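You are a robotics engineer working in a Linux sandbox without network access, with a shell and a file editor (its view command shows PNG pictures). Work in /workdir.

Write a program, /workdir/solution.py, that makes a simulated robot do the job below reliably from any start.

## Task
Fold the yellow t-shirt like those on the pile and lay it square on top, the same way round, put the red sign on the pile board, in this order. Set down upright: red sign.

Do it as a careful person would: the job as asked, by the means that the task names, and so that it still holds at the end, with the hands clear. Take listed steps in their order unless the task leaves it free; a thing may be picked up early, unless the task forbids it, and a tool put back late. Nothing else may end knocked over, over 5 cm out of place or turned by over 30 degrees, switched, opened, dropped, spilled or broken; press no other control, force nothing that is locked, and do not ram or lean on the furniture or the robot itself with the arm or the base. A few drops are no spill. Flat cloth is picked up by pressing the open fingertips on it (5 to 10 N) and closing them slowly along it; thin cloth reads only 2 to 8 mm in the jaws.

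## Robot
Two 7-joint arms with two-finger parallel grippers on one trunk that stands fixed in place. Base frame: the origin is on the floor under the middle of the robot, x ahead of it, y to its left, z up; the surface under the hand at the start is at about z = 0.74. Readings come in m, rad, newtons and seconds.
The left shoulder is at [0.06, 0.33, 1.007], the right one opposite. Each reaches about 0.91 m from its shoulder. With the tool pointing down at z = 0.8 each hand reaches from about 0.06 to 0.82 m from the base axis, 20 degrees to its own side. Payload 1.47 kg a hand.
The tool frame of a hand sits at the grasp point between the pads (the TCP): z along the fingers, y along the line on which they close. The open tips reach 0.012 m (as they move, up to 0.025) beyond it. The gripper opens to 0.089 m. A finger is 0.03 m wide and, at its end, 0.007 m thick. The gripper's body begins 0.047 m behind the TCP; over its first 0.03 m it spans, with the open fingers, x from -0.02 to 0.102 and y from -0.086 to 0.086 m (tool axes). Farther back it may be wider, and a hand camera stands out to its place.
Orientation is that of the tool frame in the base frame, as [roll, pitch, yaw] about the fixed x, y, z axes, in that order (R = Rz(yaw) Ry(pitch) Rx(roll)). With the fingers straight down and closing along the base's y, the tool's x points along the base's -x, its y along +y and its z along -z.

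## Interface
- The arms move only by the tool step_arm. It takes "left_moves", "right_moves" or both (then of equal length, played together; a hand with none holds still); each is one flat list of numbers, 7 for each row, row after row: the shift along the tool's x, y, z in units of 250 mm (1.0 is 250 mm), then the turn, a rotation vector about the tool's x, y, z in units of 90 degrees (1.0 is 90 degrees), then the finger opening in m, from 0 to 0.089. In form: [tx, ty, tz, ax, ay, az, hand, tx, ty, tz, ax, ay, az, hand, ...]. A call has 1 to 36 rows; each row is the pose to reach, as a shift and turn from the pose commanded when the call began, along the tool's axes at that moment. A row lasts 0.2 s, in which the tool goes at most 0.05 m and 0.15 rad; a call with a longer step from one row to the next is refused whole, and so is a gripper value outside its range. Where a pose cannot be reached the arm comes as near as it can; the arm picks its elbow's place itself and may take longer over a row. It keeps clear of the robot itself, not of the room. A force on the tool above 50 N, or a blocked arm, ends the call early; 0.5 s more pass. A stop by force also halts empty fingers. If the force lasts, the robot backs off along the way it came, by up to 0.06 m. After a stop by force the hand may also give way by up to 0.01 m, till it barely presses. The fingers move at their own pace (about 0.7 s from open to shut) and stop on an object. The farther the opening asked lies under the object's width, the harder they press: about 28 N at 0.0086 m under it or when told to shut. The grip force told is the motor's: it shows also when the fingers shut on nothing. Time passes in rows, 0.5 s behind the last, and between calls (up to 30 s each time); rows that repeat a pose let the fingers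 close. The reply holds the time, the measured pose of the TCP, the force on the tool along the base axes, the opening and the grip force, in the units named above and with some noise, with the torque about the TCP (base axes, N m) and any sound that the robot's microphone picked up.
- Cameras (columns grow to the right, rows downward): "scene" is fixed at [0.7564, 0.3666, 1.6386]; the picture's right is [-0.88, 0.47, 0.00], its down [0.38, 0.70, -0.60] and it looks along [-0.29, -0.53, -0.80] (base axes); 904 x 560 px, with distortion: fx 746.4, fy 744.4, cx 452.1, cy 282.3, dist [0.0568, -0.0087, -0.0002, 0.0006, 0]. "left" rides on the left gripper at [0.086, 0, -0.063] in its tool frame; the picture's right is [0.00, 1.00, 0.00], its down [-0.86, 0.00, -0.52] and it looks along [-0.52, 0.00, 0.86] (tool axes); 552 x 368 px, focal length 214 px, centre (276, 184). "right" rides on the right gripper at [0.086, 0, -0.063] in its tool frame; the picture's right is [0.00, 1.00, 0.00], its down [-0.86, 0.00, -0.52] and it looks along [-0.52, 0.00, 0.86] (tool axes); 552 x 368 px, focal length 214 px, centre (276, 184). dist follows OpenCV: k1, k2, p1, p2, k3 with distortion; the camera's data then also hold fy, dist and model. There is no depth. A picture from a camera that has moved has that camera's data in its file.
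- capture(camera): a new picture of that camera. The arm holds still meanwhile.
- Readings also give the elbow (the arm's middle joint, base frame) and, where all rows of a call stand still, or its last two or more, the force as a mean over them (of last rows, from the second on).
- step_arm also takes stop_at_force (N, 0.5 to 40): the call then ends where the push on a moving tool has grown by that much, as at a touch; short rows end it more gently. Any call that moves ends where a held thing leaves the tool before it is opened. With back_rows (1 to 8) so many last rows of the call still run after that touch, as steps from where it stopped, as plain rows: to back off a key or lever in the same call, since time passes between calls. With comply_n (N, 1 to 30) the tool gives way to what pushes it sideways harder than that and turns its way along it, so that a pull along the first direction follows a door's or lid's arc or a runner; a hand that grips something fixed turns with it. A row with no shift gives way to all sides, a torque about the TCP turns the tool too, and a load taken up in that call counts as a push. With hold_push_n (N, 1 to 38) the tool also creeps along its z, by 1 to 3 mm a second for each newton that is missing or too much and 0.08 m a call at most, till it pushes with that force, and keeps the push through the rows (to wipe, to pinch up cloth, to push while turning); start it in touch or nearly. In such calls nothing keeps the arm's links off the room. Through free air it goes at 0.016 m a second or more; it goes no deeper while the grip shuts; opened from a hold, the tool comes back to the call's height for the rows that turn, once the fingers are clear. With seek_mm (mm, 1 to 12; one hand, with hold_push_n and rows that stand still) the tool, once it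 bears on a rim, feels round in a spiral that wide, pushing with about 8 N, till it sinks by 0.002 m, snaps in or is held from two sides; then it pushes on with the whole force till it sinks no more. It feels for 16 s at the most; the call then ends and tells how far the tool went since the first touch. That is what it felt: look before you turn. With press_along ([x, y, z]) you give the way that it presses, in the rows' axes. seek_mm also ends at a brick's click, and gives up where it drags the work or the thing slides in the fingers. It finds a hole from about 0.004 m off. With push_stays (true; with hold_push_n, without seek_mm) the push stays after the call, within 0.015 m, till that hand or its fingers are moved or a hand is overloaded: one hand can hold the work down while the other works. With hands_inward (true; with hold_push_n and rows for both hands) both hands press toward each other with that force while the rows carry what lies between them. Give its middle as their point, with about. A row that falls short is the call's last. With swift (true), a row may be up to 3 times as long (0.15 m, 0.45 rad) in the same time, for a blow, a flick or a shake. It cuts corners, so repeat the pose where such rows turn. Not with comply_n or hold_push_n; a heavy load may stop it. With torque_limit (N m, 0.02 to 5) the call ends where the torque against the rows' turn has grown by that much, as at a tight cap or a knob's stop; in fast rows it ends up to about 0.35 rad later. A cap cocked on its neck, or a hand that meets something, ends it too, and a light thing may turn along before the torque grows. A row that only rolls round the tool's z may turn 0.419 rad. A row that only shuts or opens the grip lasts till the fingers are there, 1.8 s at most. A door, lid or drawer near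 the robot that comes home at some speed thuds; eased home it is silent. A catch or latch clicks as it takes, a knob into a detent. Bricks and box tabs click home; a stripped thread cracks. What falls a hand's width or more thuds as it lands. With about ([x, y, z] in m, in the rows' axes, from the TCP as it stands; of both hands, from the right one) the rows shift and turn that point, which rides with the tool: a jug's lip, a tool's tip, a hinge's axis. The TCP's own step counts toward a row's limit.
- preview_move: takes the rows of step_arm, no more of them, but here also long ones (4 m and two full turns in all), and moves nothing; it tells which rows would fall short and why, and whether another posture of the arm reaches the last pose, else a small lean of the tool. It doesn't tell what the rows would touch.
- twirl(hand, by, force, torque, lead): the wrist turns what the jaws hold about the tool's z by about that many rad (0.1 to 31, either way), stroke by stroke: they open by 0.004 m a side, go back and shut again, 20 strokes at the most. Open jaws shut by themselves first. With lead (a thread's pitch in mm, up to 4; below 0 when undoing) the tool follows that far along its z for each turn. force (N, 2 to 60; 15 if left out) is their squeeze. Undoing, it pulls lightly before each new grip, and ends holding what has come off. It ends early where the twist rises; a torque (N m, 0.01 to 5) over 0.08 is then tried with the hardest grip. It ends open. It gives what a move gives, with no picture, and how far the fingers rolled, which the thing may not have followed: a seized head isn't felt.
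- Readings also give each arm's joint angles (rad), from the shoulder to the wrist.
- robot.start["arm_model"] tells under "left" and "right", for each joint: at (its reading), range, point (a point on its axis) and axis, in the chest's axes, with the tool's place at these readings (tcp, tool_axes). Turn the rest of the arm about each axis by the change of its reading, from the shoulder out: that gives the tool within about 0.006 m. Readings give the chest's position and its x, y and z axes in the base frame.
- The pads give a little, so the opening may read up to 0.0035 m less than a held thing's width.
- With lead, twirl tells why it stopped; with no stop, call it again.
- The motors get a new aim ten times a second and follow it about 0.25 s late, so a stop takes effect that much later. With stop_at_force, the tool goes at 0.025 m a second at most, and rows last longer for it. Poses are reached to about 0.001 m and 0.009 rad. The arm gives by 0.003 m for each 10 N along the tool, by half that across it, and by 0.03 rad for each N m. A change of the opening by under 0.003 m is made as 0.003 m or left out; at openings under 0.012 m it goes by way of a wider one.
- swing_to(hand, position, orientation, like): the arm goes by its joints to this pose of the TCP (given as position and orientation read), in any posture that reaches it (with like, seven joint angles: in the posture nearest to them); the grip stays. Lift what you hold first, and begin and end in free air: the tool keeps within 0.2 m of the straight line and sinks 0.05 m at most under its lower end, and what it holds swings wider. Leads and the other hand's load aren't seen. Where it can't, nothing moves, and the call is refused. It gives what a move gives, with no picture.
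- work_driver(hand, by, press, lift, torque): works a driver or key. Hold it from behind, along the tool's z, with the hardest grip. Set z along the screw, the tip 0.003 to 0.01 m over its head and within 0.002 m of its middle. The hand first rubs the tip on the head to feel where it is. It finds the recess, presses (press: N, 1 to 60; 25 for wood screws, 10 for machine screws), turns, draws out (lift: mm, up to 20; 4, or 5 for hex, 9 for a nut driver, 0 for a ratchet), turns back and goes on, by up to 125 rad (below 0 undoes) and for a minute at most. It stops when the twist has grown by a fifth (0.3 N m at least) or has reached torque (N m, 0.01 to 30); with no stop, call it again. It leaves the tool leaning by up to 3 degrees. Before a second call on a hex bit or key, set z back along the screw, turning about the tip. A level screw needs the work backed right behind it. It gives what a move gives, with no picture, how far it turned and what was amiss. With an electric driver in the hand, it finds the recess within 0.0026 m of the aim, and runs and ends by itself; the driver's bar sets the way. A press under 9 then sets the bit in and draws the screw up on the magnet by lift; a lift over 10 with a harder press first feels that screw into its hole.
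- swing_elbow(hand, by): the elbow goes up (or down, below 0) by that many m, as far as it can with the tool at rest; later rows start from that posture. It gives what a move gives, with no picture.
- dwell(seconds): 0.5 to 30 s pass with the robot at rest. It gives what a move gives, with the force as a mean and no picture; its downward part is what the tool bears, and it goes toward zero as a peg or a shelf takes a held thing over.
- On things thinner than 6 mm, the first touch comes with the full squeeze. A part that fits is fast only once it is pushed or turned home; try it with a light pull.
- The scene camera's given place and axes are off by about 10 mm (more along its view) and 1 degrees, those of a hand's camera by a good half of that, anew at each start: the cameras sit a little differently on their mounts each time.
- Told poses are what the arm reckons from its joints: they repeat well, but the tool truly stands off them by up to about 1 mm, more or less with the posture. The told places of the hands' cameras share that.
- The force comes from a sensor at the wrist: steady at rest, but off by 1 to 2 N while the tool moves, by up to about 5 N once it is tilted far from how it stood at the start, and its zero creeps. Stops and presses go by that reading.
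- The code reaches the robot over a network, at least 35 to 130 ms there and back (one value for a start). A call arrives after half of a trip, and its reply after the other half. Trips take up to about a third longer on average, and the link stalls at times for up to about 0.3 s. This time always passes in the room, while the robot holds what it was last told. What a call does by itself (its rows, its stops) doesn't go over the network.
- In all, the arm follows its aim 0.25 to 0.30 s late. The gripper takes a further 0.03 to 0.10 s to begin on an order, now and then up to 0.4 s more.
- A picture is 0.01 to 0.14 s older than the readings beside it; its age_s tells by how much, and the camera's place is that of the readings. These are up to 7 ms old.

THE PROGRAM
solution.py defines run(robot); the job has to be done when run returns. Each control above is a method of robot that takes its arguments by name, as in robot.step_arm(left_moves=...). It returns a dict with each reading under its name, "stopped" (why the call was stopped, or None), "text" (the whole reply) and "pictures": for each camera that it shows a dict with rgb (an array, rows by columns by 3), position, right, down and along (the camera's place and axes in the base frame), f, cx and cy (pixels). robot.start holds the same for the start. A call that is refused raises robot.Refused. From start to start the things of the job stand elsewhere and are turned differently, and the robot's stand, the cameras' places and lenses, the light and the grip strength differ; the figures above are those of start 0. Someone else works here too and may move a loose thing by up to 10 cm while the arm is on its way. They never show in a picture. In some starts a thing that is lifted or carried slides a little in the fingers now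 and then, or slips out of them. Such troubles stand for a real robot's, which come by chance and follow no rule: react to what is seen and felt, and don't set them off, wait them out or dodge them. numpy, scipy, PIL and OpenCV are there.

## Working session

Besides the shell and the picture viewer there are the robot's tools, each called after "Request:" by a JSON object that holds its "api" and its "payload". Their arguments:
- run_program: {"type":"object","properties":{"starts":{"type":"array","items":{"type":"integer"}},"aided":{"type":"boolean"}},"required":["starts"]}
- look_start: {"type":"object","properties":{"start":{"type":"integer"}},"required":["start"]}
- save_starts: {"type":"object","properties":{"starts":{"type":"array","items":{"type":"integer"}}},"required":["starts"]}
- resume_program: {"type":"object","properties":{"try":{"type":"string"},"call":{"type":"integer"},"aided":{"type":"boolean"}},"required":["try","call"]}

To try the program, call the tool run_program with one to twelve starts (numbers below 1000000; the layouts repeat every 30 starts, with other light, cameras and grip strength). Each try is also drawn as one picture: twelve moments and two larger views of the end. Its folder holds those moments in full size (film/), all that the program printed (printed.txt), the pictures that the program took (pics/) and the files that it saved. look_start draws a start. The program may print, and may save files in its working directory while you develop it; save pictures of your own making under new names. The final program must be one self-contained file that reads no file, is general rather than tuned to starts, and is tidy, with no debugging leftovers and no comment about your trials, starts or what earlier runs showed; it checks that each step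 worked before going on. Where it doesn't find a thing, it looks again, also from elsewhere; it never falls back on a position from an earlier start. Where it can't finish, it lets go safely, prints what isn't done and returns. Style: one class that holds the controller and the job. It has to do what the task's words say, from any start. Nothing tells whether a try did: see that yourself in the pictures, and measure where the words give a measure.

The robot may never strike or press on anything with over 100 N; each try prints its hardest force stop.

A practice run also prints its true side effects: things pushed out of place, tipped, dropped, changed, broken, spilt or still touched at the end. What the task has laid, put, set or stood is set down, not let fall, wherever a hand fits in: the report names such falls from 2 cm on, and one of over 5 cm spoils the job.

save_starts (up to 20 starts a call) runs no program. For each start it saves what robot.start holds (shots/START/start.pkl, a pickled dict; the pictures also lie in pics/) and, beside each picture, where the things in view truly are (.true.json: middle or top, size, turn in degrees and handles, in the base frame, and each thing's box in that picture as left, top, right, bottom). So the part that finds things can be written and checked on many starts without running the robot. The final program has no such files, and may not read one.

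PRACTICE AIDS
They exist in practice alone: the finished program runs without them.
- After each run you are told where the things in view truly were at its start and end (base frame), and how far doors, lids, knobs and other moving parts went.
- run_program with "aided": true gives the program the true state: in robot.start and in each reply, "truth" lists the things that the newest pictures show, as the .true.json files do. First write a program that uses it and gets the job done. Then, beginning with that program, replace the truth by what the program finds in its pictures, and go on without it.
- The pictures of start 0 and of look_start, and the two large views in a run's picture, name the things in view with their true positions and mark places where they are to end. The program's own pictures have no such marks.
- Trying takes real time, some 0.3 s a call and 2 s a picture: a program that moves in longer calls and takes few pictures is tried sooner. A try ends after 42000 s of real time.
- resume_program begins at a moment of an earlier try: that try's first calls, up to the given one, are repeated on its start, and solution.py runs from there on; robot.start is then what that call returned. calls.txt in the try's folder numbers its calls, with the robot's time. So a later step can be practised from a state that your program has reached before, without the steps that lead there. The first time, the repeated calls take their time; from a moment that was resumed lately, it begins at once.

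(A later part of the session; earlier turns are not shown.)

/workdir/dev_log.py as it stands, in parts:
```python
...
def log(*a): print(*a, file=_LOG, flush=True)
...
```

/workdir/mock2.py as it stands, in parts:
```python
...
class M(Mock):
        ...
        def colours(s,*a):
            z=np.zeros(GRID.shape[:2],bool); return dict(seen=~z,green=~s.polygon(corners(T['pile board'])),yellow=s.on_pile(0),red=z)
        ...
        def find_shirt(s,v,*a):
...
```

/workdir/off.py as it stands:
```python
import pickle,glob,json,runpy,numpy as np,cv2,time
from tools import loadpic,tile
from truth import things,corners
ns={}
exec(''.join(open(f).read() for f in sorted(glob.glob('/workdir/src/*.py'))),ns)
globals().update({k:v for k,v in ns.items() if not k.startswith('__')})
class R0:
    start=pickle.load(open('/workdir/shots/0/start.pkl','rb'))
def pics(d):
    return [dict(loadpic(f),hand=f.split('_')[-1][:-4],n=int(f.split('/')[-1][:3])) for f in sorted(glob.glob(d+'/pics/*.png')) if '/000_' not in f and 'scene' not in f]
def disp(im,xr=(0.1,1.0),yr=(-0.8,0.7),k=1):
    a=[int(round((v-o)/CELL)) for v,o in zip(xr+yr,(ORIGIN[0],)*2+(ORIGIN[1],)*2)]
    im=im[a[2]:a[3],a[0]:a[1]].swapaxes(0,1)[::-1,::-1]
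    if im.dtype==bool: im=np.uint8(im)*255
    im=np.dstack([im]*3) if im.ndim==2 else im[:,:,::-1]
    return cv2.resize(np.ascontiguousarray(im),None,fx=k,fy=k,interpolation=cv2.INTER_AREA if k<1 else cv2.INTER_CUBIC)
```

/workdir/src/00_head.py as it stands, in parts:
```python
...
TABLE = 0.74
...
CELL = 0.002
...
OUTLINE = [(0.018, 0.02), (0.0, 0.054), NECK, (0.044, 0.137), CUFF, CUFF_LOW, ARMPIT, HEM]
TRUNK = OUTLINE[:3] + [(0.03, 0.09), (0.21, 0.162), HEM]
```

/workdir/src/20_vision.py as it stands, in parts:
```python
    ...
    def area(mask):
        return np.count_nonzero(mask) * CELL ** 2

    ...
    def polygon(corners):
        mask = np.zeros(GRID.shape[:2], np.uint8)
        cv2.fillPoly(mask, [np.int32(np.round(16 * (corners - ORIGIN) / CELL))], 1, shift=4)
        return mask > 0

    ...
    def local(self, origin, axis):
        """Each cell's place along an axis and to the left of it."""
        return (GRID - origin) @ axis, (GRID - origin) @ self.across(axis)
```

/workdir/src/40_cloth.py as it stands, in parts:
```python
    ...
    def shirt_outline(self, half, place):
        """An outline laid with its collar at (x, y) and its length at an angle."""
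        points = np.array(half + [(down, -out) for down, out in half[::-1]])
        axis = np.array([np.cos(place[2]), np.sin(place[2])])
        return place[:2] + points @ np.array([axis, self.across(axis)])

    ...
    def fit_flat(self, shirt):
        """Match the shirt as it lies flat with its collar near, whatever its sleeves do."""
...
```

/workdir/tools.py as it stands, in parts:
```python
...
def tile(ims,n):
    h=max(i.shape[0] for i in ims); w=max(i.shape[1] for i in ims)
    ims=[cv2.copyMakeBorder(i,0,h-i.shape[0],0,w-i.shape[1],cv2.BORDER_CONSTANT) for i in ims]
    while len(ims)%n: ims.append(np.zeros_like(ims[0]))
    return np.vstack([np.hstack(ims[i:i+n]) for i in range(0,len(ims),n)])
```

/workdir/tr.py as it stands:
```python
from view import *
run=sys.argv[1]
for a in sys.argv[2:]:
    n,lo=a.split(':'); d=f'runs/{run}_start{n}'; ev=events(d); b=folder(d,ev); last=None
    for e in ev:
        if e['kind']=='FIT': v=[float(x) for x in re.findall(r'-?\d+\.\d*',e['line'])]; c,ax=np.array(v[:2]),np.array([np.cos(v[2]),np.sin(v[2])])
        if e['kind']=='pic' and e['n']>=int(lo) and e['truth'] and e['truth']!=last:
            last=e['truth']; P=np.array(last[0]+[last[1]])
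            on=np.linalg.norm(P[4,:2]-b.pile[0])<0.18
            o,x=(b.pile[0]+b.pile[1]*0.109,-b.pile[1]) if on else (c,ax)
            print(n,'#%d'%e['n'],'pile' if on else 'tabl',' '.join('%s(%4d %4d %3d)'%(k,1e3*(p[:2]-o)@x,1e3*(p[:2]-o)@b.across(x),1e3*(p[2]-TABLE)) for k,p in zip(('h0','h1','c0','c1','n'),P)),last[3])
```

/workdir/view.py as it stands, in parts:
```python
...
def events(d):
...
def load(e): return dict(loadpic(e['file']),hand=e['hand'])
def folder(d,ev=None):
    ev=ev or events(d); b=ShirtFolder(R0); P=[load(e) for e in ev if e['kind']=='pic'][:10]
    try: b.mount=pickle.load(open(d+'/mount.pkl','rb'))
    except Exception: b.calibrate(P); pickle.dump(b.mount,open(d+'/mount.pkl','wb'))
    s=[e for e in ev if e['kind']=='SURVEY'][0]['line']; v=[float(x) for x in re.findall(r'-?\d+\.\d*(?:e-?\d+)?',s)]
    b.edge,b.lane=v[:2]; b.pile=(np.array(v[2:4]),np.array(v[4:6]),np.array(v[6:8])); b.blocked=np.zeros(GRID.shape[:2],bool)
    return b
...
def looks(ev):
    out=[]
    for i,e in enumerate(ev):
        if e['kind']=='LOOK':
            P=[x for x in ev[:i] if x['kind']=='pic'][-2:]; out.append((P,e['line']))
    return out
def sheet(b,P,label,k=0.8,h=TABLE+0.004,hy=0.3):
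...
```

View /workdir/v/a.png

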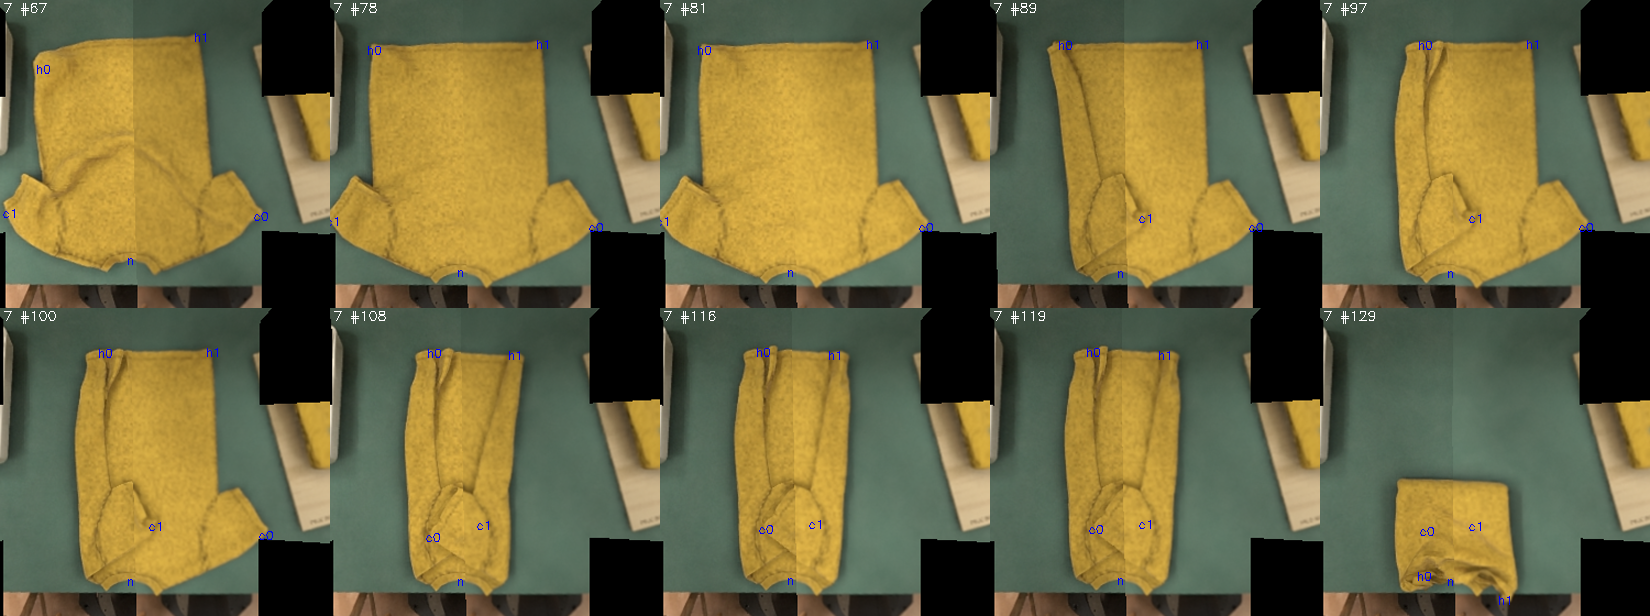

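```bash
cd /workdir && python tr.py 009 7:78 14:108 12:91 29:93; grep -A3 PINCH runs/009_start7/log.txt | tail -40 | cut -c1-220
```

```text
7 #78 tabl h0( 421  147   2) h1( 423 -159   7) c0(  88 -246   8) c1( 111  231   7) n(  11   -3   2) 0.761
7 #86 tabl h0( 435  100  18) h1( 437 -150   7) c0( 103 -244   8) c1( 115  -34  18) n(  20   -3   2) 0.773
7 #89 tabl h0( 435  101  18) h1( 437 -150   7) c0( 103 -244   8) c1( 120  -44  14) n(  20   -3   2) 0.77
7 #94 tabl h0( 435   69  16) h1( 437 -150   7) c0( 103 -244   8) c1( 120  -44  14) n(  20   -3   2) 0.77
7 #97 tabl h0( 436   46  12) h1( 437 -150   7) c0( 103 -244   8) c1( 120  -43  14) n(  20   -3   2) 0.773
7 #105 tabl h0( 436   47  12) h1( 430  -98   7) c0(  98   43  12) c1( 121  -37  16) n(  20   -3   2) 0.773
7 #108 tabl h0( 436   47  12) h1( 430  -98   8) c0( 101   52  14) c1( 121  -41  14) n(  20   -3   2) 0.773
7 #113 tabl h0( 438   50  11) h1( 419  -80  18) c0( 115   46  15) c1( 123  -43  13) n(  21   -3   2) 0.774
7 #116 tabl h0( 438   50  11) h1( 430  -81  13) c0( 115   46  15) c1( 123  -43  13) n(  21   -3   2) 0.771
7 #124 tabl h0(  51   46  27) h1(  47  -80  27) c0( 112   45  15) c1( 119  -44  12) n(  20   -3   2) 0.784
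7 #127 tabl h0(  29   49  39) h1( -14  -96  10) c0( 112   45  15) c1( 119  -44  12) n(  20   -3   2) 0.781
7 #134 pile h0(   6 -109  27) h1(  13  119  41) c0( 101  -45  56) c1( 111   27  60) n(   5    0  55) 0.826
7 #138 pile h0(   6 -109  23) h1(  13  120  37) c0( 101  -45  56) c1( 114   28  59) n(   7    0  56) 0.82
14 #108 tabl h0( 450  162   2) h1( 458 -128   6) c0( 138 -245   9) c1( 130  221   2) n(  39  -11   2) 0.76
14 #116 tabl h0( 445   85   9) h1( 429 -137   6) c0( 103 -237   9) c1( 115  -36  14) n(  17    0   2) 0.769
14 #119 tabl h0( 444   86   9) h1( 429 -137   6) c0( 103 -237   9) c1( 123  -34  14) n(  17    0   2) 0.768
14 #124 tabl h0( 444   75  18) h1( 429 -137   6) c0( 103 -237   9) c1( 125  -33  14) n(  17    0   2) 0.768
14 #127 tabl h0( 444   67  22) h1( 429 -137   5) c0( 103 -237   9) c1( 125  -33  14) n(  17    0   2) 0.77
14 #135 tabl h0( 444   67  22) h1( 429  -87  18) c0(  99   38  20) c1( 125  -19   9) n(  17    1   2) 0.77
14 #138 tabl h0( 444   67  22) h1( 428  -90  18) c0( 102   47  18) c1( 123  -24   9) n(  17    1   2) 0.77
14 #143 tabl h0( 444   70  21) h1( 423  -76  14) c0( 105   47  17) c1( 124  -25   9) n(  17    1   2) 0.768
14 #146 tabl h0( 444   70  21) h1( 426  -74  13) c0( 105   47  17) c1( 124  -25   9) n(  17    1   2) 0.768
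14 #154 tabl h0(  37   67  25) h1(  39  -72  23) c0( 102   48  14) c1( 119  -26   8) n(  15    2   2) 0.786
14 #157 tabl h0(  12   73  21) h1( -12  -86   3) c0( 102   48  15) c1( 120  -26   8) n(  15    2   2) 0.784
14 #164 pile h0( -15  -68  49) h1(  40   64  52) c0(  80  -34  79) c1( 114   35  76) n(   4   34  57) 0.838
14 #168 pile h0( -15  -69  48) h1(  40   64  52) c0(  79  -36  78) c1( 112   36  77) n(   4   33  54) 0.837
12 #91 tabl h0( 441  132   4) h1( 407 -161   7) c0( 105 -227  11) c1( 123  242   1) n(  16    9   2) 0.765
12 #99 tabl h0( 435   81  15) h1( 417 -153   7) c0( 119 -237  11) c1( 106  -37  10) n(  16   -6   2) 0.765
12 #102 tabl h0( 435   83  16) h1( 417 -153   7) c0( 119 -237  11) c1( 111  -46  13) n(  16   -6   2) 0.765
12 #107 tabl h0( 425   97  18) h1( 423 -143   6) c0( 119 -236  12) c1( 114  -44  13) n(  16   -5   2) 0.771
12 #110 tabl h0( 429   96  16) h1( 423 -144   7) c0( 119 -236  12) c1( 115  -44  13) n(  16   -5   2) 0.764
12 #115 tabl h0( 423   68  12) h1( 425 -141   6) c0( 119 -236  11) c1( 115  -44  13) n(  16   -5   2) 0.766
12 #118 tabl h0( 426   51  17) h1( 425 -141   7) c0( 119 -236  11) c1( 115  -44  13) n(  16   -5   2) 0.771
12 #126 tabl h0( 427   52  17) h1( 414 -144  11) c0( 120   35  21) c1( 116  -38  12) n(  16   -5   2) 0.778
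12 #129 tabl h0( 427   53  17) h1( 414 -145  10) c0( 123   51  19) c1( 117  -37  12) n(  16   -4   2) 0.778
12 #134 tabl h0( 427   53  17) h1( 397  -62  25) c0( 124   50  19) c1( 117  -37  11) n(  16   -4   2) 0.778
12 #137 tabl h0( 427   53  17) h1( 397  -44  28) c0( 124   50  19) c1( 117  -37  11) n(  16   -4   2) 0.778
12 #144 tabl h0( 430   52  11) h1( 405  -45  15) c0( 124   50  19) c1( 117  -37  11) n(  16   -4   2) 0.778
12 #147 tabl h0( 424   44  17) h1( 400  -36  17) c0( 124   50  19) c1( 117  -37  11) n(  16   -4   2) 0.778
12 #152 tabl h0(  43   44  28) h1(  39  -41  14) c0( 120   50  16) c1( 114  -38  11) n(  16   -4   2) 0.787
12 #155 tabl h0(   7   45  14) h1(  25  -56  12) c0( 121   49  16) c1( 113  -39  11) n(  15   -3   2) 0.784
12 #162 pile h0(  64  -28  52) h1(  54   26  56) c0( -15   -3  50) c1( -16  -28  36) n(  -6   -6  62) 0.848
12 #166 pile h0(  64  -28  52) h1(  53   26  56) c0( -15   -4  46) c1( -15  -27  34) n(  -9   -6  60) 0.848
29 #93 tabl h0( 508  190   5) h1( 512  -77   3) c0( 208 -209  11) c1( 215  247   1) n( 123   25   2) 0.767
29 #101 tabl h0( 424  130  19) h1( 423 -122   2) c0( 114 -246  11) c1( 125  -14  11) n(  37  -10   2) 0.77
29 #104 tabl h0( 424  131  19) h1( 423 -122   2) c0( 114 -246  11) c1( 134  -11  19) n(  37  -10   2) 0.766
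29 #109 tabl h0( 419   85  36) h1( 423 -122   2) c0( 115 -245  12) c1( 136  -10  19) n(  37  -10   2) 0.781
29 #112 tabl h0( 430   92  17) h1( 423 -122   2) c0( 115 -245  12) c1( 136  -10  19) n(  37  -10   2) 0.768
29 #117 tabl h0( 432   87  12) h1( 423 -122   2) c0( 115 -245  12) c1( 136  -10  19) n(  37  -10   2) 0.766
29 #120 tabl h0( 433   84  12) h1( 423 -122   2) c0( 115 -245  12) c1( 136  -10  19) n(  37  -10   2) 0.765
29 #128 tabl h0( 433   84  12) h1( 395 -129   2) c0( 111   44  25) c1( 135    0  11) n(  37   -6   2) 0.774
29 #131 tabl h0( 433   84  12) h1( 396 -128   2) c0( 116   59  17) c1( 136   -2  12) n(  37   -6   2) 0.771
29 #136 tabl h0( 433   84  12) h1( 393  -77  13) c0( 117   59  17) c1( 136   -2  12) n(  37   -6   2) 0.776
29 #139 tabl h0( 433   84  12) h1( 396 -100   1) c0( 117   58  17) c1( 136   -2  12) n(  37   -6   2) 0.779
29 #147 tabl h0(  43   80  27) h1(  43  -80  12) c0( 110   59  14) c1( 134   -2  12) n(  36   -6   2) 0.79
29 #150 tabl h0(  -2   79   0) h1(  35  -86  17) c0( 111   58  14) c1( 134   -2  12) n(  36   -6   2) 0.791
29 #157 pile h0(  21 -102  21) h1(  43   95  34) c0(  83  -42  57) c1(  98    3  67) n(  15  -14  54) 0.825
29 #161 pile h0(  21  -98  16) h1(  44   97  33) c0(  83  -43  56) c1( 104    4  65) n(  24   -9  54) 0.823
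--
PINCH {'left': [0.583, 0.162, 0.92, -0.392], 'right': [0.367, -0.05, 0.335, -0.942]} True
#60 t=128.1 real=62 n=16 | l [0.629, 0.318, 1.217] w=0.0023 g=22.1 f=[0.3, -0.6, -0.5] q=[-0.0, 0.1, -0.2, 1.3, 0.5, 1.4, -1.8] | r [0.63, -0.009, 1.218] w=0.002 g=20.6 f=[0.1, -0.1, -0.1] q=[0.2, 0.3, 0.4, 1.1, 0.1, 1.2
#61 t=129.8 real=21 n=1 | l [0.63, 0.323, 1.221] w=0.0023 g=21.5 f=[0.3, -0.7, -0.1] q=[-0.0, 0.2, -0.2, 1.3, 0.5, 1.5, -1.8] | r [0.631, -0.012, 1.222] w=0.002 g=20.6 f=[-0.3, 0.1, 0.5] q=[0.2, 0.3, 0.4, 1.1, 0.1, 1.2, 
LAY [0.314 0.378 0.42 ]
--
PINCH {'left': [0.426, 0.334, -0.927, 0.376], 'right': [0.429, -0.006, -0.904, -0.427]} True
#71 t=150.2 real=56 n=13 | l [0.63, 0.336, 1.218] w=0.0023 g=26.5 f=[0.2, -0.9, -0.2] q=[-0.0, 0.2, -0.2, 1.3, 0.5, 1.5, -1.8] | r [0.632, -0.025, 1.216] w=0.002 g=26.6 f=[-0.1, 0.2, -0.2] q=[-0.1, 0.4, 0.7, 1.2, -0.0, 1
#72 t=151.5 real=15 n=2 | l [0.63, 0.351, 1.221] w=0.0023 g=26.6 f=[0.2, -1.6, -0.1] q=[-0.0, 0.2, -0.2, 1.3, 0.6, 1.5, -1.8] | r [0.63, -0.039, 1.221] w=0.002 g=27.1 f=[-0.1, 1.2, 0.1] q=[-0.2, 0.3, 0.7, 1.2, 0.0, 1.2, 
LAY [0.369 0.369 0.419]
--
PINCH {'left': [0.466, 0.376, -0.005, 1.0]} True
#85 t=172.4 real=36 n=10 | l [0.465, 0.129, 0.779] w=0.0023 g=25.1 f=[0.5, 0.2, 0.0] q=[0.3, 0.3, 0.2, 2.3, -0.1, 0.6, 0.5]
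#86 pic scene ([[0.775, 0.266, 0.758], [0.778, 0.015, 0.747], [0.445, -0.081, 0.748], [0.456, 0.129, 0.758]], [0.361, 0.16, 0.742], 0.79, 0.773)
#87 t=174.6 real=23 n=6 | l [0.464, 0.105, 0.899] w=0.0304 g=0.0 f=[0.0, -0.1, 0.1] q=[0.3, 0.1, 0.2, 2.2, -0.0, 0.9, 0.5]
--
PINCH {'left': [0.746, 0.266, -0.005, 1.0]} True
#93 t=186.8 real=23 n=6 | l [0.745, 0.241, 0.778] w=0.0023 g=22.1 f=[0.3, 0.2, 0.3] q=[0.3, 1.0, -0.2, 1.1, 0.2, 1.1, 0.0]
#94 pic scene ([[0.775, 0.235, 0.756], [0.778, 0.015, 0.747], [0.445, -0.081, 0.748], [0.461, 0.119, 0.754]], [0.361, 0.16, 0.742], 0.76, 0.77)
#95 t=189.8 real=19 n=6 | l [0.743, 0.216, 0.897] w=0.0296 g=0.2 f=[0.2, 0.0, 0.2] q=[0.3, 0.9, -0.2, 0.9, 0.2, 1.4, 0.1]
--
PINCH {'right': [0.453, -0.062, 0.005, -1.0]} True
#104 t=205.0 real=40 n=11 | r [0.449, 0.208, 0.777] w=0.0023 g=20.3 f=[0.2, -0.1, 0.2] q=[-1.6, -1.2, 2.1, 1.2, 1.0, 1.3, 0.5]
#105 pic scene ([[0.776, 0.213, 0.752], [0.771, 0.067, 0.747], [0.438, 0.207, 0.752], [0.462, 0.126, 0.756]], [0.361, 0.16, 0.742], 0.54, 0.773)
#106 t=207.4 real=23 n=6 | r [0.448, 0.234, 0.897] w=0.0296 g=0.0 f=[0.4, -0.1, -0.1] q=[-1.7, -1.1, 2.0, 0.9, 0.9, 1.5, 0.6]
--
PINCH {'right': [0.746, 0.072, 0.005, -1.0]} True
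#112 t=222.4 real=34 n=6 | r [0.734, 0.077, 0.783] w=0.0032 g=26.5 f=[0.5, 0.1, 0.2] q=[-2.1, -1.4, 2.0, 0.9, 1.1, 0.9, 0.3]
#113 pic scene ([[0.778, 0.216, 0.751], [0.76, 0.085, 0.758], [0.455, 0.21, 0.755], [0.464, 0.12, 0.753]], [0.362, 0.16, 0.742], 0.54, 0.774)
#114 t=225.0 real=21 n=6 | r [0.711, 0.086, 0.902] w=0.0299 g=0.2 f=[0.2, 0.3, 0.1] q=[-2.0, -1.2, 1.9, 1.0, 1.0, 1.1, 0.3]
--
PINCH {'left': [0.76, 0.227, 0.495, 0.869], 'right': [0.756, 0.083, 0.504, -0.863]} True
#123 t=240.6 real=53 n=14 | l [0.383, 0.23, 0.789] w=0.002 g=20.3 f=[0.3, 0.0, 0.5] q=[0.3, -0.1, -0.1, 2.7, 0.6, 0.5, -0.8] | r [0.383, 0.074, 0.79] w=0.0035 g=22.7 f=[0.0, -0.1, 0.7] q=[-1.2, -0.7, 2.0, 2.1, 1.2, 0.9, 
#124 pic scene ([[0.391, 0.21, 0.767], [0.388, 0.083, 0.767], [0.452, 0.209, 0.755], [0.46, 0.119, 0.752]], [0.361, 0.16, 0.742], 0.26, 0.784)
#125 t=242.7 real=24 n=6 | l [0.362, 0.23, 0.909] w=0.0299 g=0.1 f=[0.1, -0.3, 0.7] q=[0.2, -0.5, -0.0, 2.7, 0.3, 0.9, -0.5] | r [0.362, 0.074, 0.911] w=0.0296 g=0.0 f=[-0.5, 0.3, 0.3] q=[-0.9, -0.6, 1.6, 2.1, 0.9, 1.0, 
--
PINCH {'left': [0.514, 0.217, 1.0, 0.005], 'right': [0.508, 0.093, 1.0, 0.005]} True
#133 t=266.6 real=126 n=35 | l [0.586, -0.169, 0.832] w=0.0064 g=13.7 f=[1.4, -1.2, 1.7] q=[0.8, 0.9, -0.0, 1.2, -0.1, 0.9, 2.7] | r [0.623, -0.294, 0.831] w=0.0067 g=15.5 f=[0.5, 1.5, 1.4] q=[-2.2, -0.8, 1.9, 1.9, 1.1, 
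#134 pic scene ([[0.751, -0.072, 0.767], [0.811, -0.294, 0.781], [0.679, -0.161, 0.796], [0.691, -0.234, 0.8]], [0.784, -0.176, 0.795], 0.3, 0.826)
#135 t=268.8 real=24 n=6 | l [0.547, -0.179, 0.95] w=0.0304 g=0.1 f=[0.6, 0.0, -0.4] q=[0.9, 0.7, -0.0, 1.1, -0.1, 1.1, 2.7] | r [0.584, -0.305, 0.95] w=0.0299 g=0.0 f=[-0.3, 0.2, -0.3] q=[-1.9, -0.6, 1.6, 1.9, 0.9, 1.2,
```

```bash
cd /workdir && python view.py scene 009 c=4 k=0.75 7:80-200
```

```text
(no output)
```

View /workdir/v/a.png

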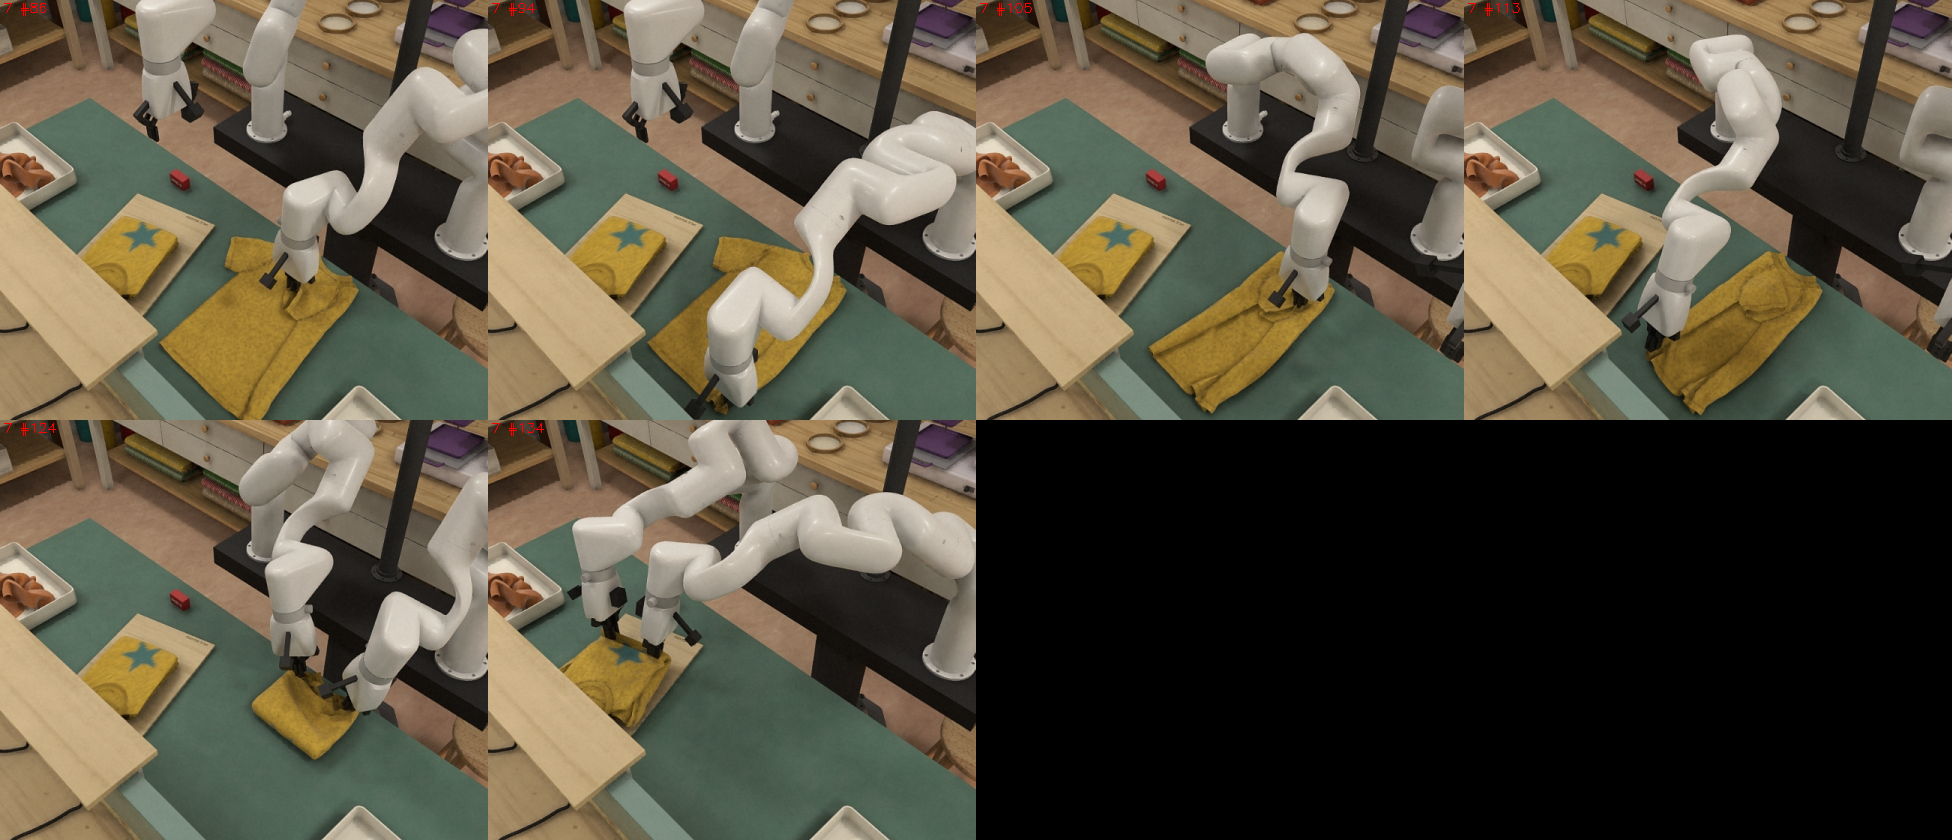

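```bash
cd /workdir && ls runs/009_start7 runs/009_start7/film; ls runs/009_start7/pics | tail -12; cat runs/009_start7/printed.txt | tail; python - <<'E'
import cv2,glob
from tools import tile
f=sorted(glob.glob('runs/009_start7/film/*'))
print(f)
E
```

```text
runs/009_start7:
calls.txt
film
film.png
log.txt
mount.pkl
pics
printed.txt
solution.py

runs/009_start7/film:
00_0s.png
01_29s.png
02_49s.png
03_84s.png
04_107s.png
05_122s.png
06_144s.png
07_157s.png
08_187s.png
09_222s.png
10_257s.png
11_300s.png
162_right.json
162_right.png
165_right.json
165_right.png
168_right.json
168_right.png
170_right.json
170_right.png
177_right.json
177_right.png
179_right.json
179_right.png
['runs/009_start7/film/00_0s.png', 'runs/009_start7/film/01_29s.png', 'runs/009_start7/film/02_49s.png', 'runs/009_start7/film/03_84s.png', 'runs/009_start7/film/04_107s.png', 'runs/009_start7/film/05_122s.png', 'runs/009_start7/film/06_144s.png', 'runs/009_start7/film/07_157s.png', 'runs/009_start7/film/08_187s.png', 'runs/009_start7/film/09_222s.png', 'runs/009_start7/film/10_257s.png', 'runs/009_start7/film/11_300s.png']
```

View /workdir/runs/009_start7/film.png

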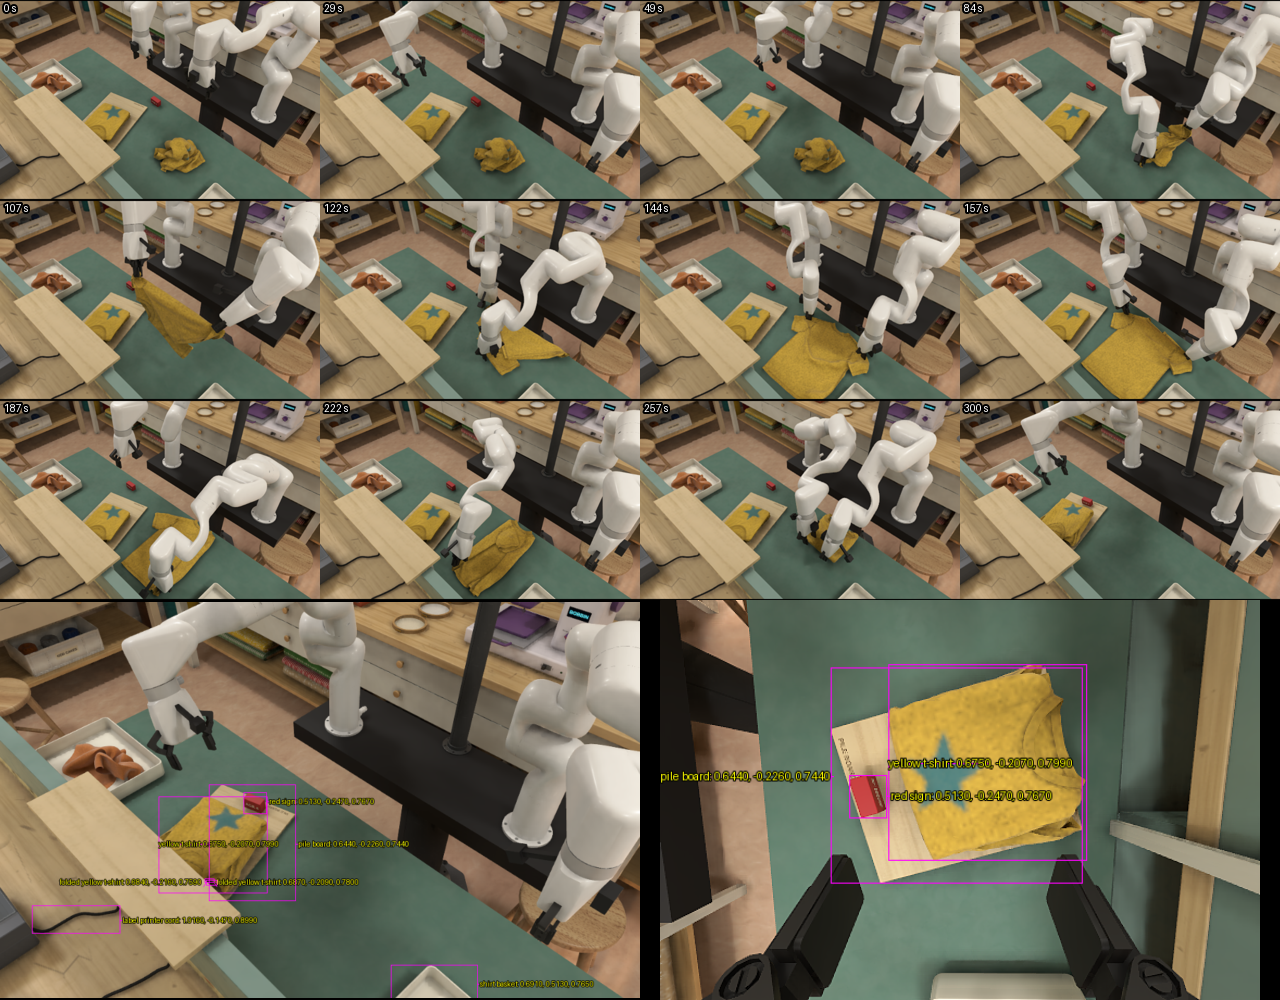

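```bash
cd /workdir && python - <<'E'
import json,glob
for f in sorted(glob.glob('shots/7/**/*scene*.true.json',recursive=True)):
    d=json.load(open(f))
    for t in (d if isinstance(d,list) else d.get('things',d)):
        print(t)
E
```

```text
{'name': 'yellow t-shirt', 'centre': [0.569, 0.182, 0.774], 'corners': [[0.671, 0.193, 0.749], [0.504, 0.287, 0.745], [0.468, 0.175, 0.751], [0.612, 0.073, 0.749]], 'top_z': 0.861, 'own_corners': [[0.51, 0.176, 0.742], [0.551, 0.181, 0.741], [0.606, 0.084, 0.741], [0.523, 0.258, 0.741]], 'lies_open': 0.21, 'neck': [0.662, 0.175, 0.741], 'box': [434, 386, 580, 486]}
{'name': 'red sign', 'centre': [0.397, -0.14, 0.758], 'size': [0.056, 0.026, 0.036], 'yaw': -90.0, 'tilt': 0, 'foot_top_z': [0.74, 0.776], 'box': [426, 268, 455, 300]}
{'name': 'pile board', 'top': [0.644, -0.226, 0.749], 'size': [0.25, 0.33], 'yaw': -75.0}
{'name': 'pile board', 'centre': [0.644, -0.226, 0.744], 'size': [0.25, 0.33, 0.009], 'yaw': -75.0, 'tilt': 0, 'foot_top_z': [0.74, 0.749], 'box': [232, 258, 417, 422]}
{'name': 'folded yellow t-shirt', 'centre': [0.688, -0.209, 0.78], 'size': [0.189, 0.229, 0.021], 'yaw': -73.0, 'tilt': 0, 'foot_top_z': [0.77, 0.79], 'box': [237, 288, 368, 397]}
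{'name': 'folded yellow t-shirt', 'centre': [0.684, -0.216, 0.759], 'size': [0.189, 0.229, 0.021], 'yaw': -76.0, 'tilt': 0, 'foot_top_z': [0.749, 0.77], 'box': [291, 322, 369, 400]}
```

```bash
cd /workdir && cat > a.py <<'E'
from view import *
ims=[]
for n,k in ((0,116),(8,92),(11,78),(24,93),(12,92),(14,109),(1,122),(29,94)):
    d=f'runs/009_start{n}'; ev=events(d); b=folder(d,ev)
    P=[P for P,l in looks(ev) if P[1]['n']==k][0]
    ims.append(sheet(b,P,f'{n} {b.lane:.2f} {b.edge:.2f}',1.1,hy=0.38))
cv2.imwrite('v/a.png',tile(ims,4))
E
python a.py
```

```text
(no output)
```

View /workdir/v/a.png

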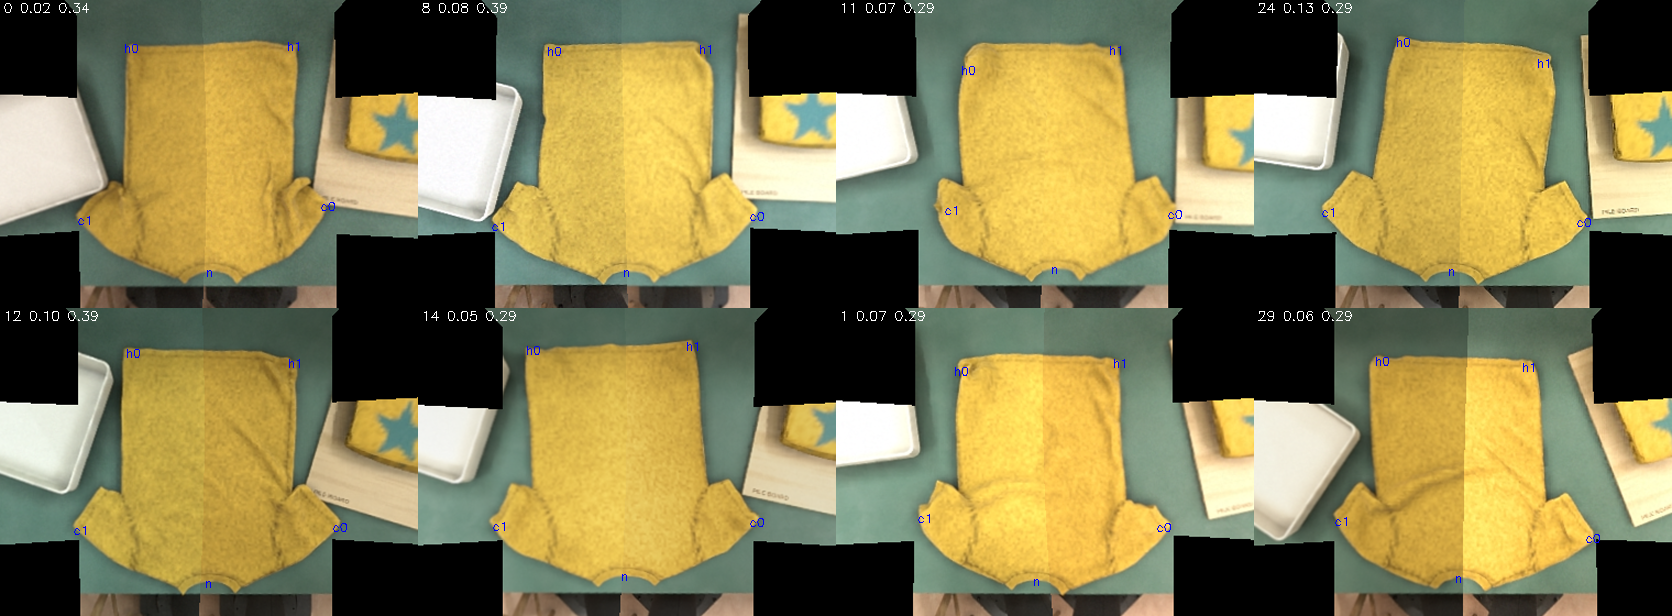

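```bash
cd /workdir && cat > a.py <<'E'
from view import *
ims=[]
for n in (2,8,12,1):
    d=f'runs/009_start{n}'; ev=events(d); b=folder(d,ev); last=None
    lines=open(d+'/log.txt').read().split('\n')
    for i,l in enumerate(lines):
        if l.startswith('PINCH') and l.endswith('False'):
            k=[j for j in range(i) if re.match(r'#\d+ t=',lines[j])][-2]
            print(n,l); print('   ',re.sub(r' q=\[.*?\]','',lines[k]))
    for i,e in enumerate(ev):
        if e['kind']=='LOOK': last=[x for x in ev[:i] if x['kind']=='pic'][-2:]
        if e['kind']=='PINCH' and e['line'].endswith('False'):
            s=ast.literal_eval(e['line'][6:-6]); im=sheet(b,last,f"{n} #{last[0]['n']}",1.3,hy=0.2)
            lane=b.lane if abs(b.lane-0.07)<0.08 else 0.1
            for v in s.values():
                p=np.array(v[:2]); q=p+0.04*np.array(v[2:]); f=lambda p:(int((lane+.2-p[1])/CELL*1.3),int((b.edge+.52-p[0])/CELL*1.3))
                cv2.line(im,f(p),f(q),(0,0,255),1); cv2.circle(im,f(p),2,(0,0,255),1)
            ims.append(im)
cv2.imwrite('v/a.png',tile(ims,7))
E
python a.py
```

```text
2 PINCH {'left': [0.53, 0.048, 0.858, -0.514], 'right': [0.274, -0.118, 0.203, -0.979]} False
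    #65 t=137.4 real=31 n=8 | l [0.533, 0.048, 0.767] w=0.0 g=19.7 f=[0.1, -0.7, 6.9] | r [0.275, -0.118, 0.764] w=0.0 g=19.7 f=[-1.4, -3.0, 5.9]
2 PINCH {'left': [0.704, 0.166, 0.543, 0.84], 'right': [0.679, 0.039, 0.456, -0.89]} False
    #124 t=236.4 real=25 n=8 | l [0.705, 0.165, 0.771] w=0.0 g=19.9 f=[-1.4, 0.5, 3.8] | r [0.682, 0.04, 0.77] w=0.0027 g=15.1 f=[-0.5, -1.5, 5.8]
2 PINCH {'left': [0.701, 0.166, 0.543, 0.84], 'right': [0.676, 0.043, 0.456, -0.89]} False
    #131 t=249.5 real=21 n=8 | l [0.702, 0.165, 0.77] w=0.0 g=18.9 f=[-1.0, 0.4, 2.9] | r [0.68, 0.045, 0.77] w=0.0027 g=18.3 f=[-0.3, -1.7, 5.9]
2 PINCH {'left': [0.699, 0.166, 0.543, 0.84], 'right': [0.675, 0.043, 0.456, -0.89]} False
    #138 t=263.1 real=24 n=8 | l [0.7, 0.165, 0.768] w=0.0 g=18.7 f=[-0.5, -0.1, 0.9] | r [0.678, 0.044, 0.77] w=0.0027 g=18.4 f=[0.4, -1.4, 4.4]
8 PINCH {'left': [0.804, 0.209, 0.485, 0.874], 'right': [0.808, 0.029, 0.515, -0.857]} False
    #123 t=242.8 real=22 n=8 | l [0.807, 0.21, 0.77] w=0.002 g=25.6 f=[-0.5, 0.9, 4.9] | r [0.811, 0.029, 0.773] w=0.0 g=9.9 f=[-0.1, -1.3, 5.0]
8 PINCH {'left': [0.802, 0.203, 0.485, 0.874], 'right': [0.802, 0.029, 0.515, -0.857]} False
    #130 t=256.8 real=21 n=8 | l [0.806, 0.202, 0.77] w=0.0024 g=14.9 f=[-1.4, 1.2, 6.2] | r [0.804, 0.03, 0.773] w=0.0 g=22.7 f=[-0.4, -0.3, 0.9]
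12 PINCH {'left': [0.808, 0.165, 0.507, 0.862], 'right': [0.794, 0.036, 0.493, -0.87]} False
    #143 t=291.7 real=28 n=8 | l [0.811, 0.165, 0.773] w=0.0026 g=22.0 f=[0.0, 1.8, 5.2] | r [0.795, 0.036, 0.773] w=0.0 g=19.9 f=[-0.3, -0.5, 4.0]
1 PINCH {'left': [0.582, 0.085, 0.953, -0.304], 'right': [0.373, -0.141, 0.422, -0.907]} False
    #106 t=275.4 real=23 n=8 | l [0.585, 0.083, 0.767] w=0.0 g=17.2 f=[1.2, 0.0, 5.1] | r [0.374, -0.141, 0.767] w=0.0024 g=20.1 f=[0.6, -1.6, 7.1]
```

View /workdir/v/a.png

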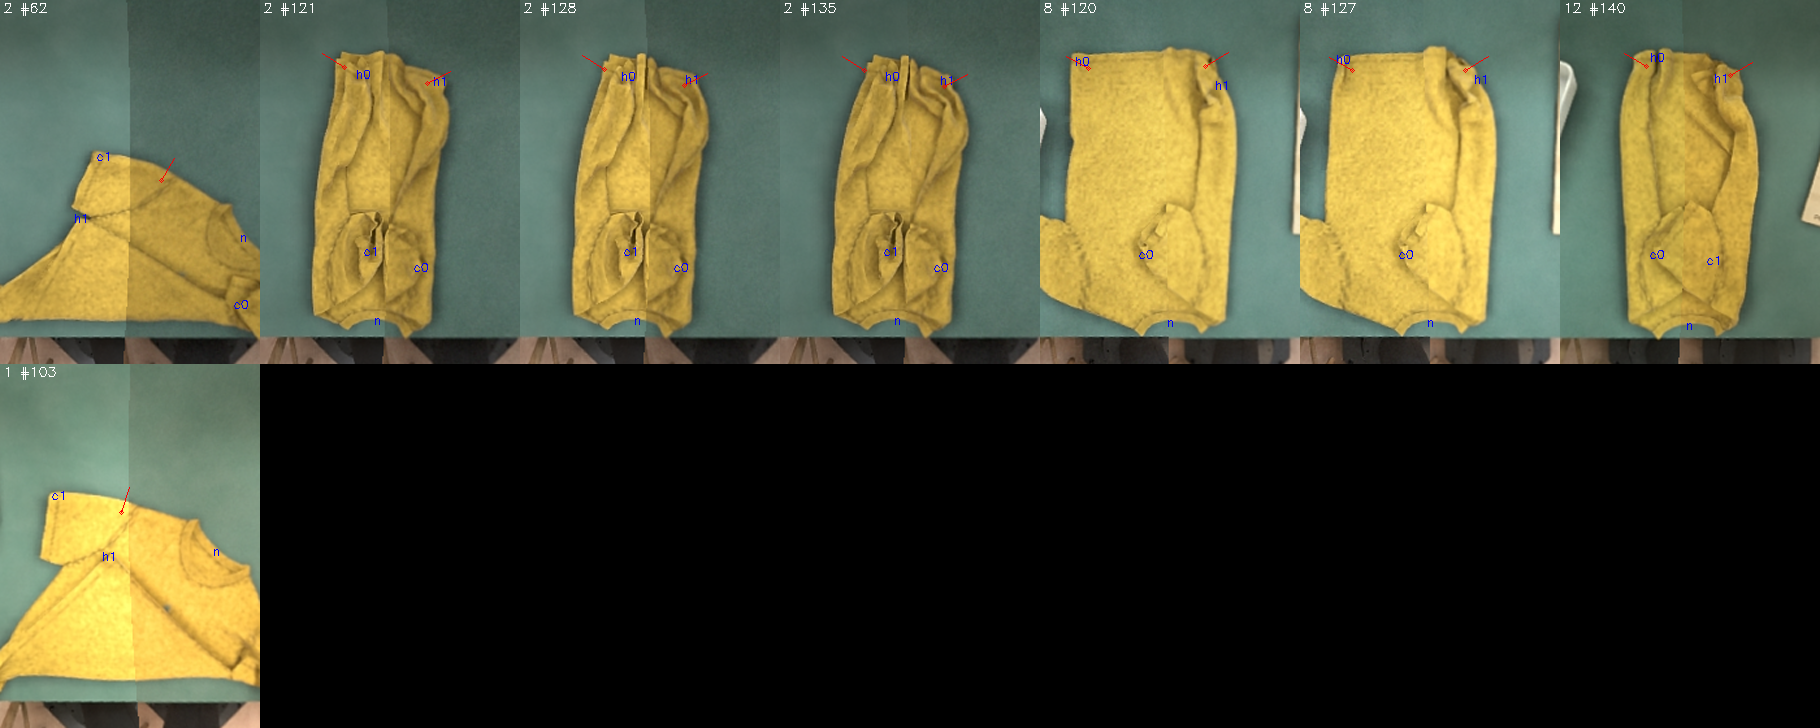

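```bash
cd /workdir && cat > a.py <<'E'
from view import *
ims=[]
for run,ns in (('009',(0,1,2,4,7,8,11,12,14,21,24,29)),):
  for n in ns:
    d=f'runs/{run}_start{n}'; ev=events(d); b=folder(d,ev)
    for i,e in enumerate(ev):
        if e['kind']=='FIT' and float(e['line'].split()[-2])<0.22:
            P=[x for x in ev[:i] if x['kind']=='pic'][-2:]
            v=b.colours([load(p) for p in P],TABLE+0.004); s=b.find_shirt(v); pl,f=b.fit_flat(s); ax=np.array([np.cos(pl[2]),np.sin(pl[2])])
            dn,out=b.local(pl[:2],ax); m=s&(np.abs(out)<0.02); w=s&(np.abs(dn-0.3)<0.02)
            up=dn<0.25
            miss=b.polygon(b.shirt_outline(TRUNK,pl))&~s; ex=s&~b.polygon(b.shirt_outline(OUTLINE,pl))
            print(n,P[1]['n'],'flaw %.3f upper %.3f scoop %.3f hem %.3f len %.3f width %.3f ang %.2f x0 %.3f'%(f,b.area((miss|ex)&up)/b.area(s),dn[m].min(),dn[m].max(),np.ptp(dn[m]),np.ptp(out[w]),pl[2],pl[0]-b.edge))
            ims.append(sheet(b,P,f"{n} #{P[1]['n']} {f:.3f}",0.85,hy=0.27))
cv2.imwrite('v/a.png',tile(ims,8))
import json
ims=[]
for n in range(0,30,3):
    for cam in ('right','scene'):
        for t in json.load(open(f'shots/{n}/pics/000_{cam}.true.json')):
            if t['name']=='red sign' and 'box' in t:
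                l,tp,r,bt=t['box']; cx,cy=(l+r)//2,(tp+bt)//2; k=16 if cam=='right' else 26
                im=cv2.imread(f'shots/{n}/pics/000_{cam}.png')[max(cy-k,0):cy+k,max(cx-k,0):cx+k]; ims.append(cv2.resize(im,(160,160),interpolation=cv2.INTER_CUBIC))
cv2.imwrite('v/b.png',tile(ims,10))
E
python a.py
```

```text
0 105 flaw 0.084 upper 0.031 scoop 0.033 hem 0.432 len 0.399 width 0.297 ang 0.03 x0 0.004
0 116 flaw 0.050 upper 0.016 scoop 0.024 hem 0.436 len 0.412 width 0.303 ang 0.03 x0 0.001
1 122 flaw 0.072 upper 0.019 scoop 0.025 hem 0.434 len 0.409 width 0.299 ang -0.06 x0 -0.002
2 81 flaw 0.107 upper 0.030 scoop 0.029 hem 0.437 len 0.408 width 0.291 ang -0.05 x0 -0.004
4 83 flaw 0.197 upper 0.158 scoop 0.100 hem 0.433 len 0.334 width 0.305 ang 0.10 x0 -0.014
4 110 flaw 0.169 upper 0.118 scoop 0.077 hem 0.435 len 0.358 width 0.300 ang 0.00 x0 -0.013
7 68 flaw 0.063 upper 0.025 scoop 0.032 hem 0.435 len 0.402 width 0.310 ang 0.03 x0 0.012
7 79 flaw 0.033 upper 0.015 scoop 0.020 hem 0.438 len 0.418 width 0.318 ang 0.01 x0 0.002
8 81 flaw 0.138 upper 0.043 scoop 0.032 hem 0.434 len 0.402 width 0.275 ang 0.02 x0 0.000
8 92 flaw 0.052 upper 0.016 scoop 0.024 hem 0.434 len 0.410 width 0.303 ang 0.02 x0 0.002
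11 67 flaw 0.107 upper 0.041 scoop 0.036 hem 0.436 len 0.400 width 0.298 ang -0.09 x0 -0.004
11 78 flaw 0.071 upper 0.021 scoop 0.021 hem 0.435 len 0.414 width 0.302 ang -0.00 x0 0.001
12 81 flaw 0.053 upper 0.015 scoop 0.023 hem 0.435 len 0.412 width 0.310 ang 0.05 x0 0.004
12 92 flaw 0.030 upper 0.010 scoop 0.016 hem 0.437 len 0.420 width 0.316 ang -0.01 x0 0.003
14 98 flaw 0.077 upper 0.036 scoop 0.039 hem 0.435 len 0.396 width 0.302 ang 0.00 x0 -0.009
14 109 flaw 0.040 upper 0.016 scoop 0.019 hem 0.438 len 0.419 width 0.307 ang 0.05 x0 0.014
21 146 flaw 0.076 upper 0.018 scoop 0.010 hem 0.438 len 0.428 width 0.296 ang -0.01 x0 0.000
24 82 flaw 0.092 upper 0.032 scoop 0.026 hem 0.437 len 0.411 width 0.301 ang 0.09 x0 -0.008
24 93 flaw 0.056 upper 0.014 scoop 0.022 hem 0.436 len 0.414 width 0.303 ang -0.06 x0 0.004
29 67 flaw 0.204 upper 0.140 scoop 0.086 hem 0.436 len 0.350 width 0.309 ang -0.12 x0 -0.008
29 94 flaw 0.058 upper 0.030 scoop 0.030 hem 0.436 len 0.406 width 0.309 ang -0.02 x0 -0.008Traceback (most recent call last):
  File "/workdir/a.py", line 21, in <module>
    if t['name']=='red sign' and 'box' in t:
       ~^^^^^^^^
TypeError: string indices must be integers, not 'str'
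```

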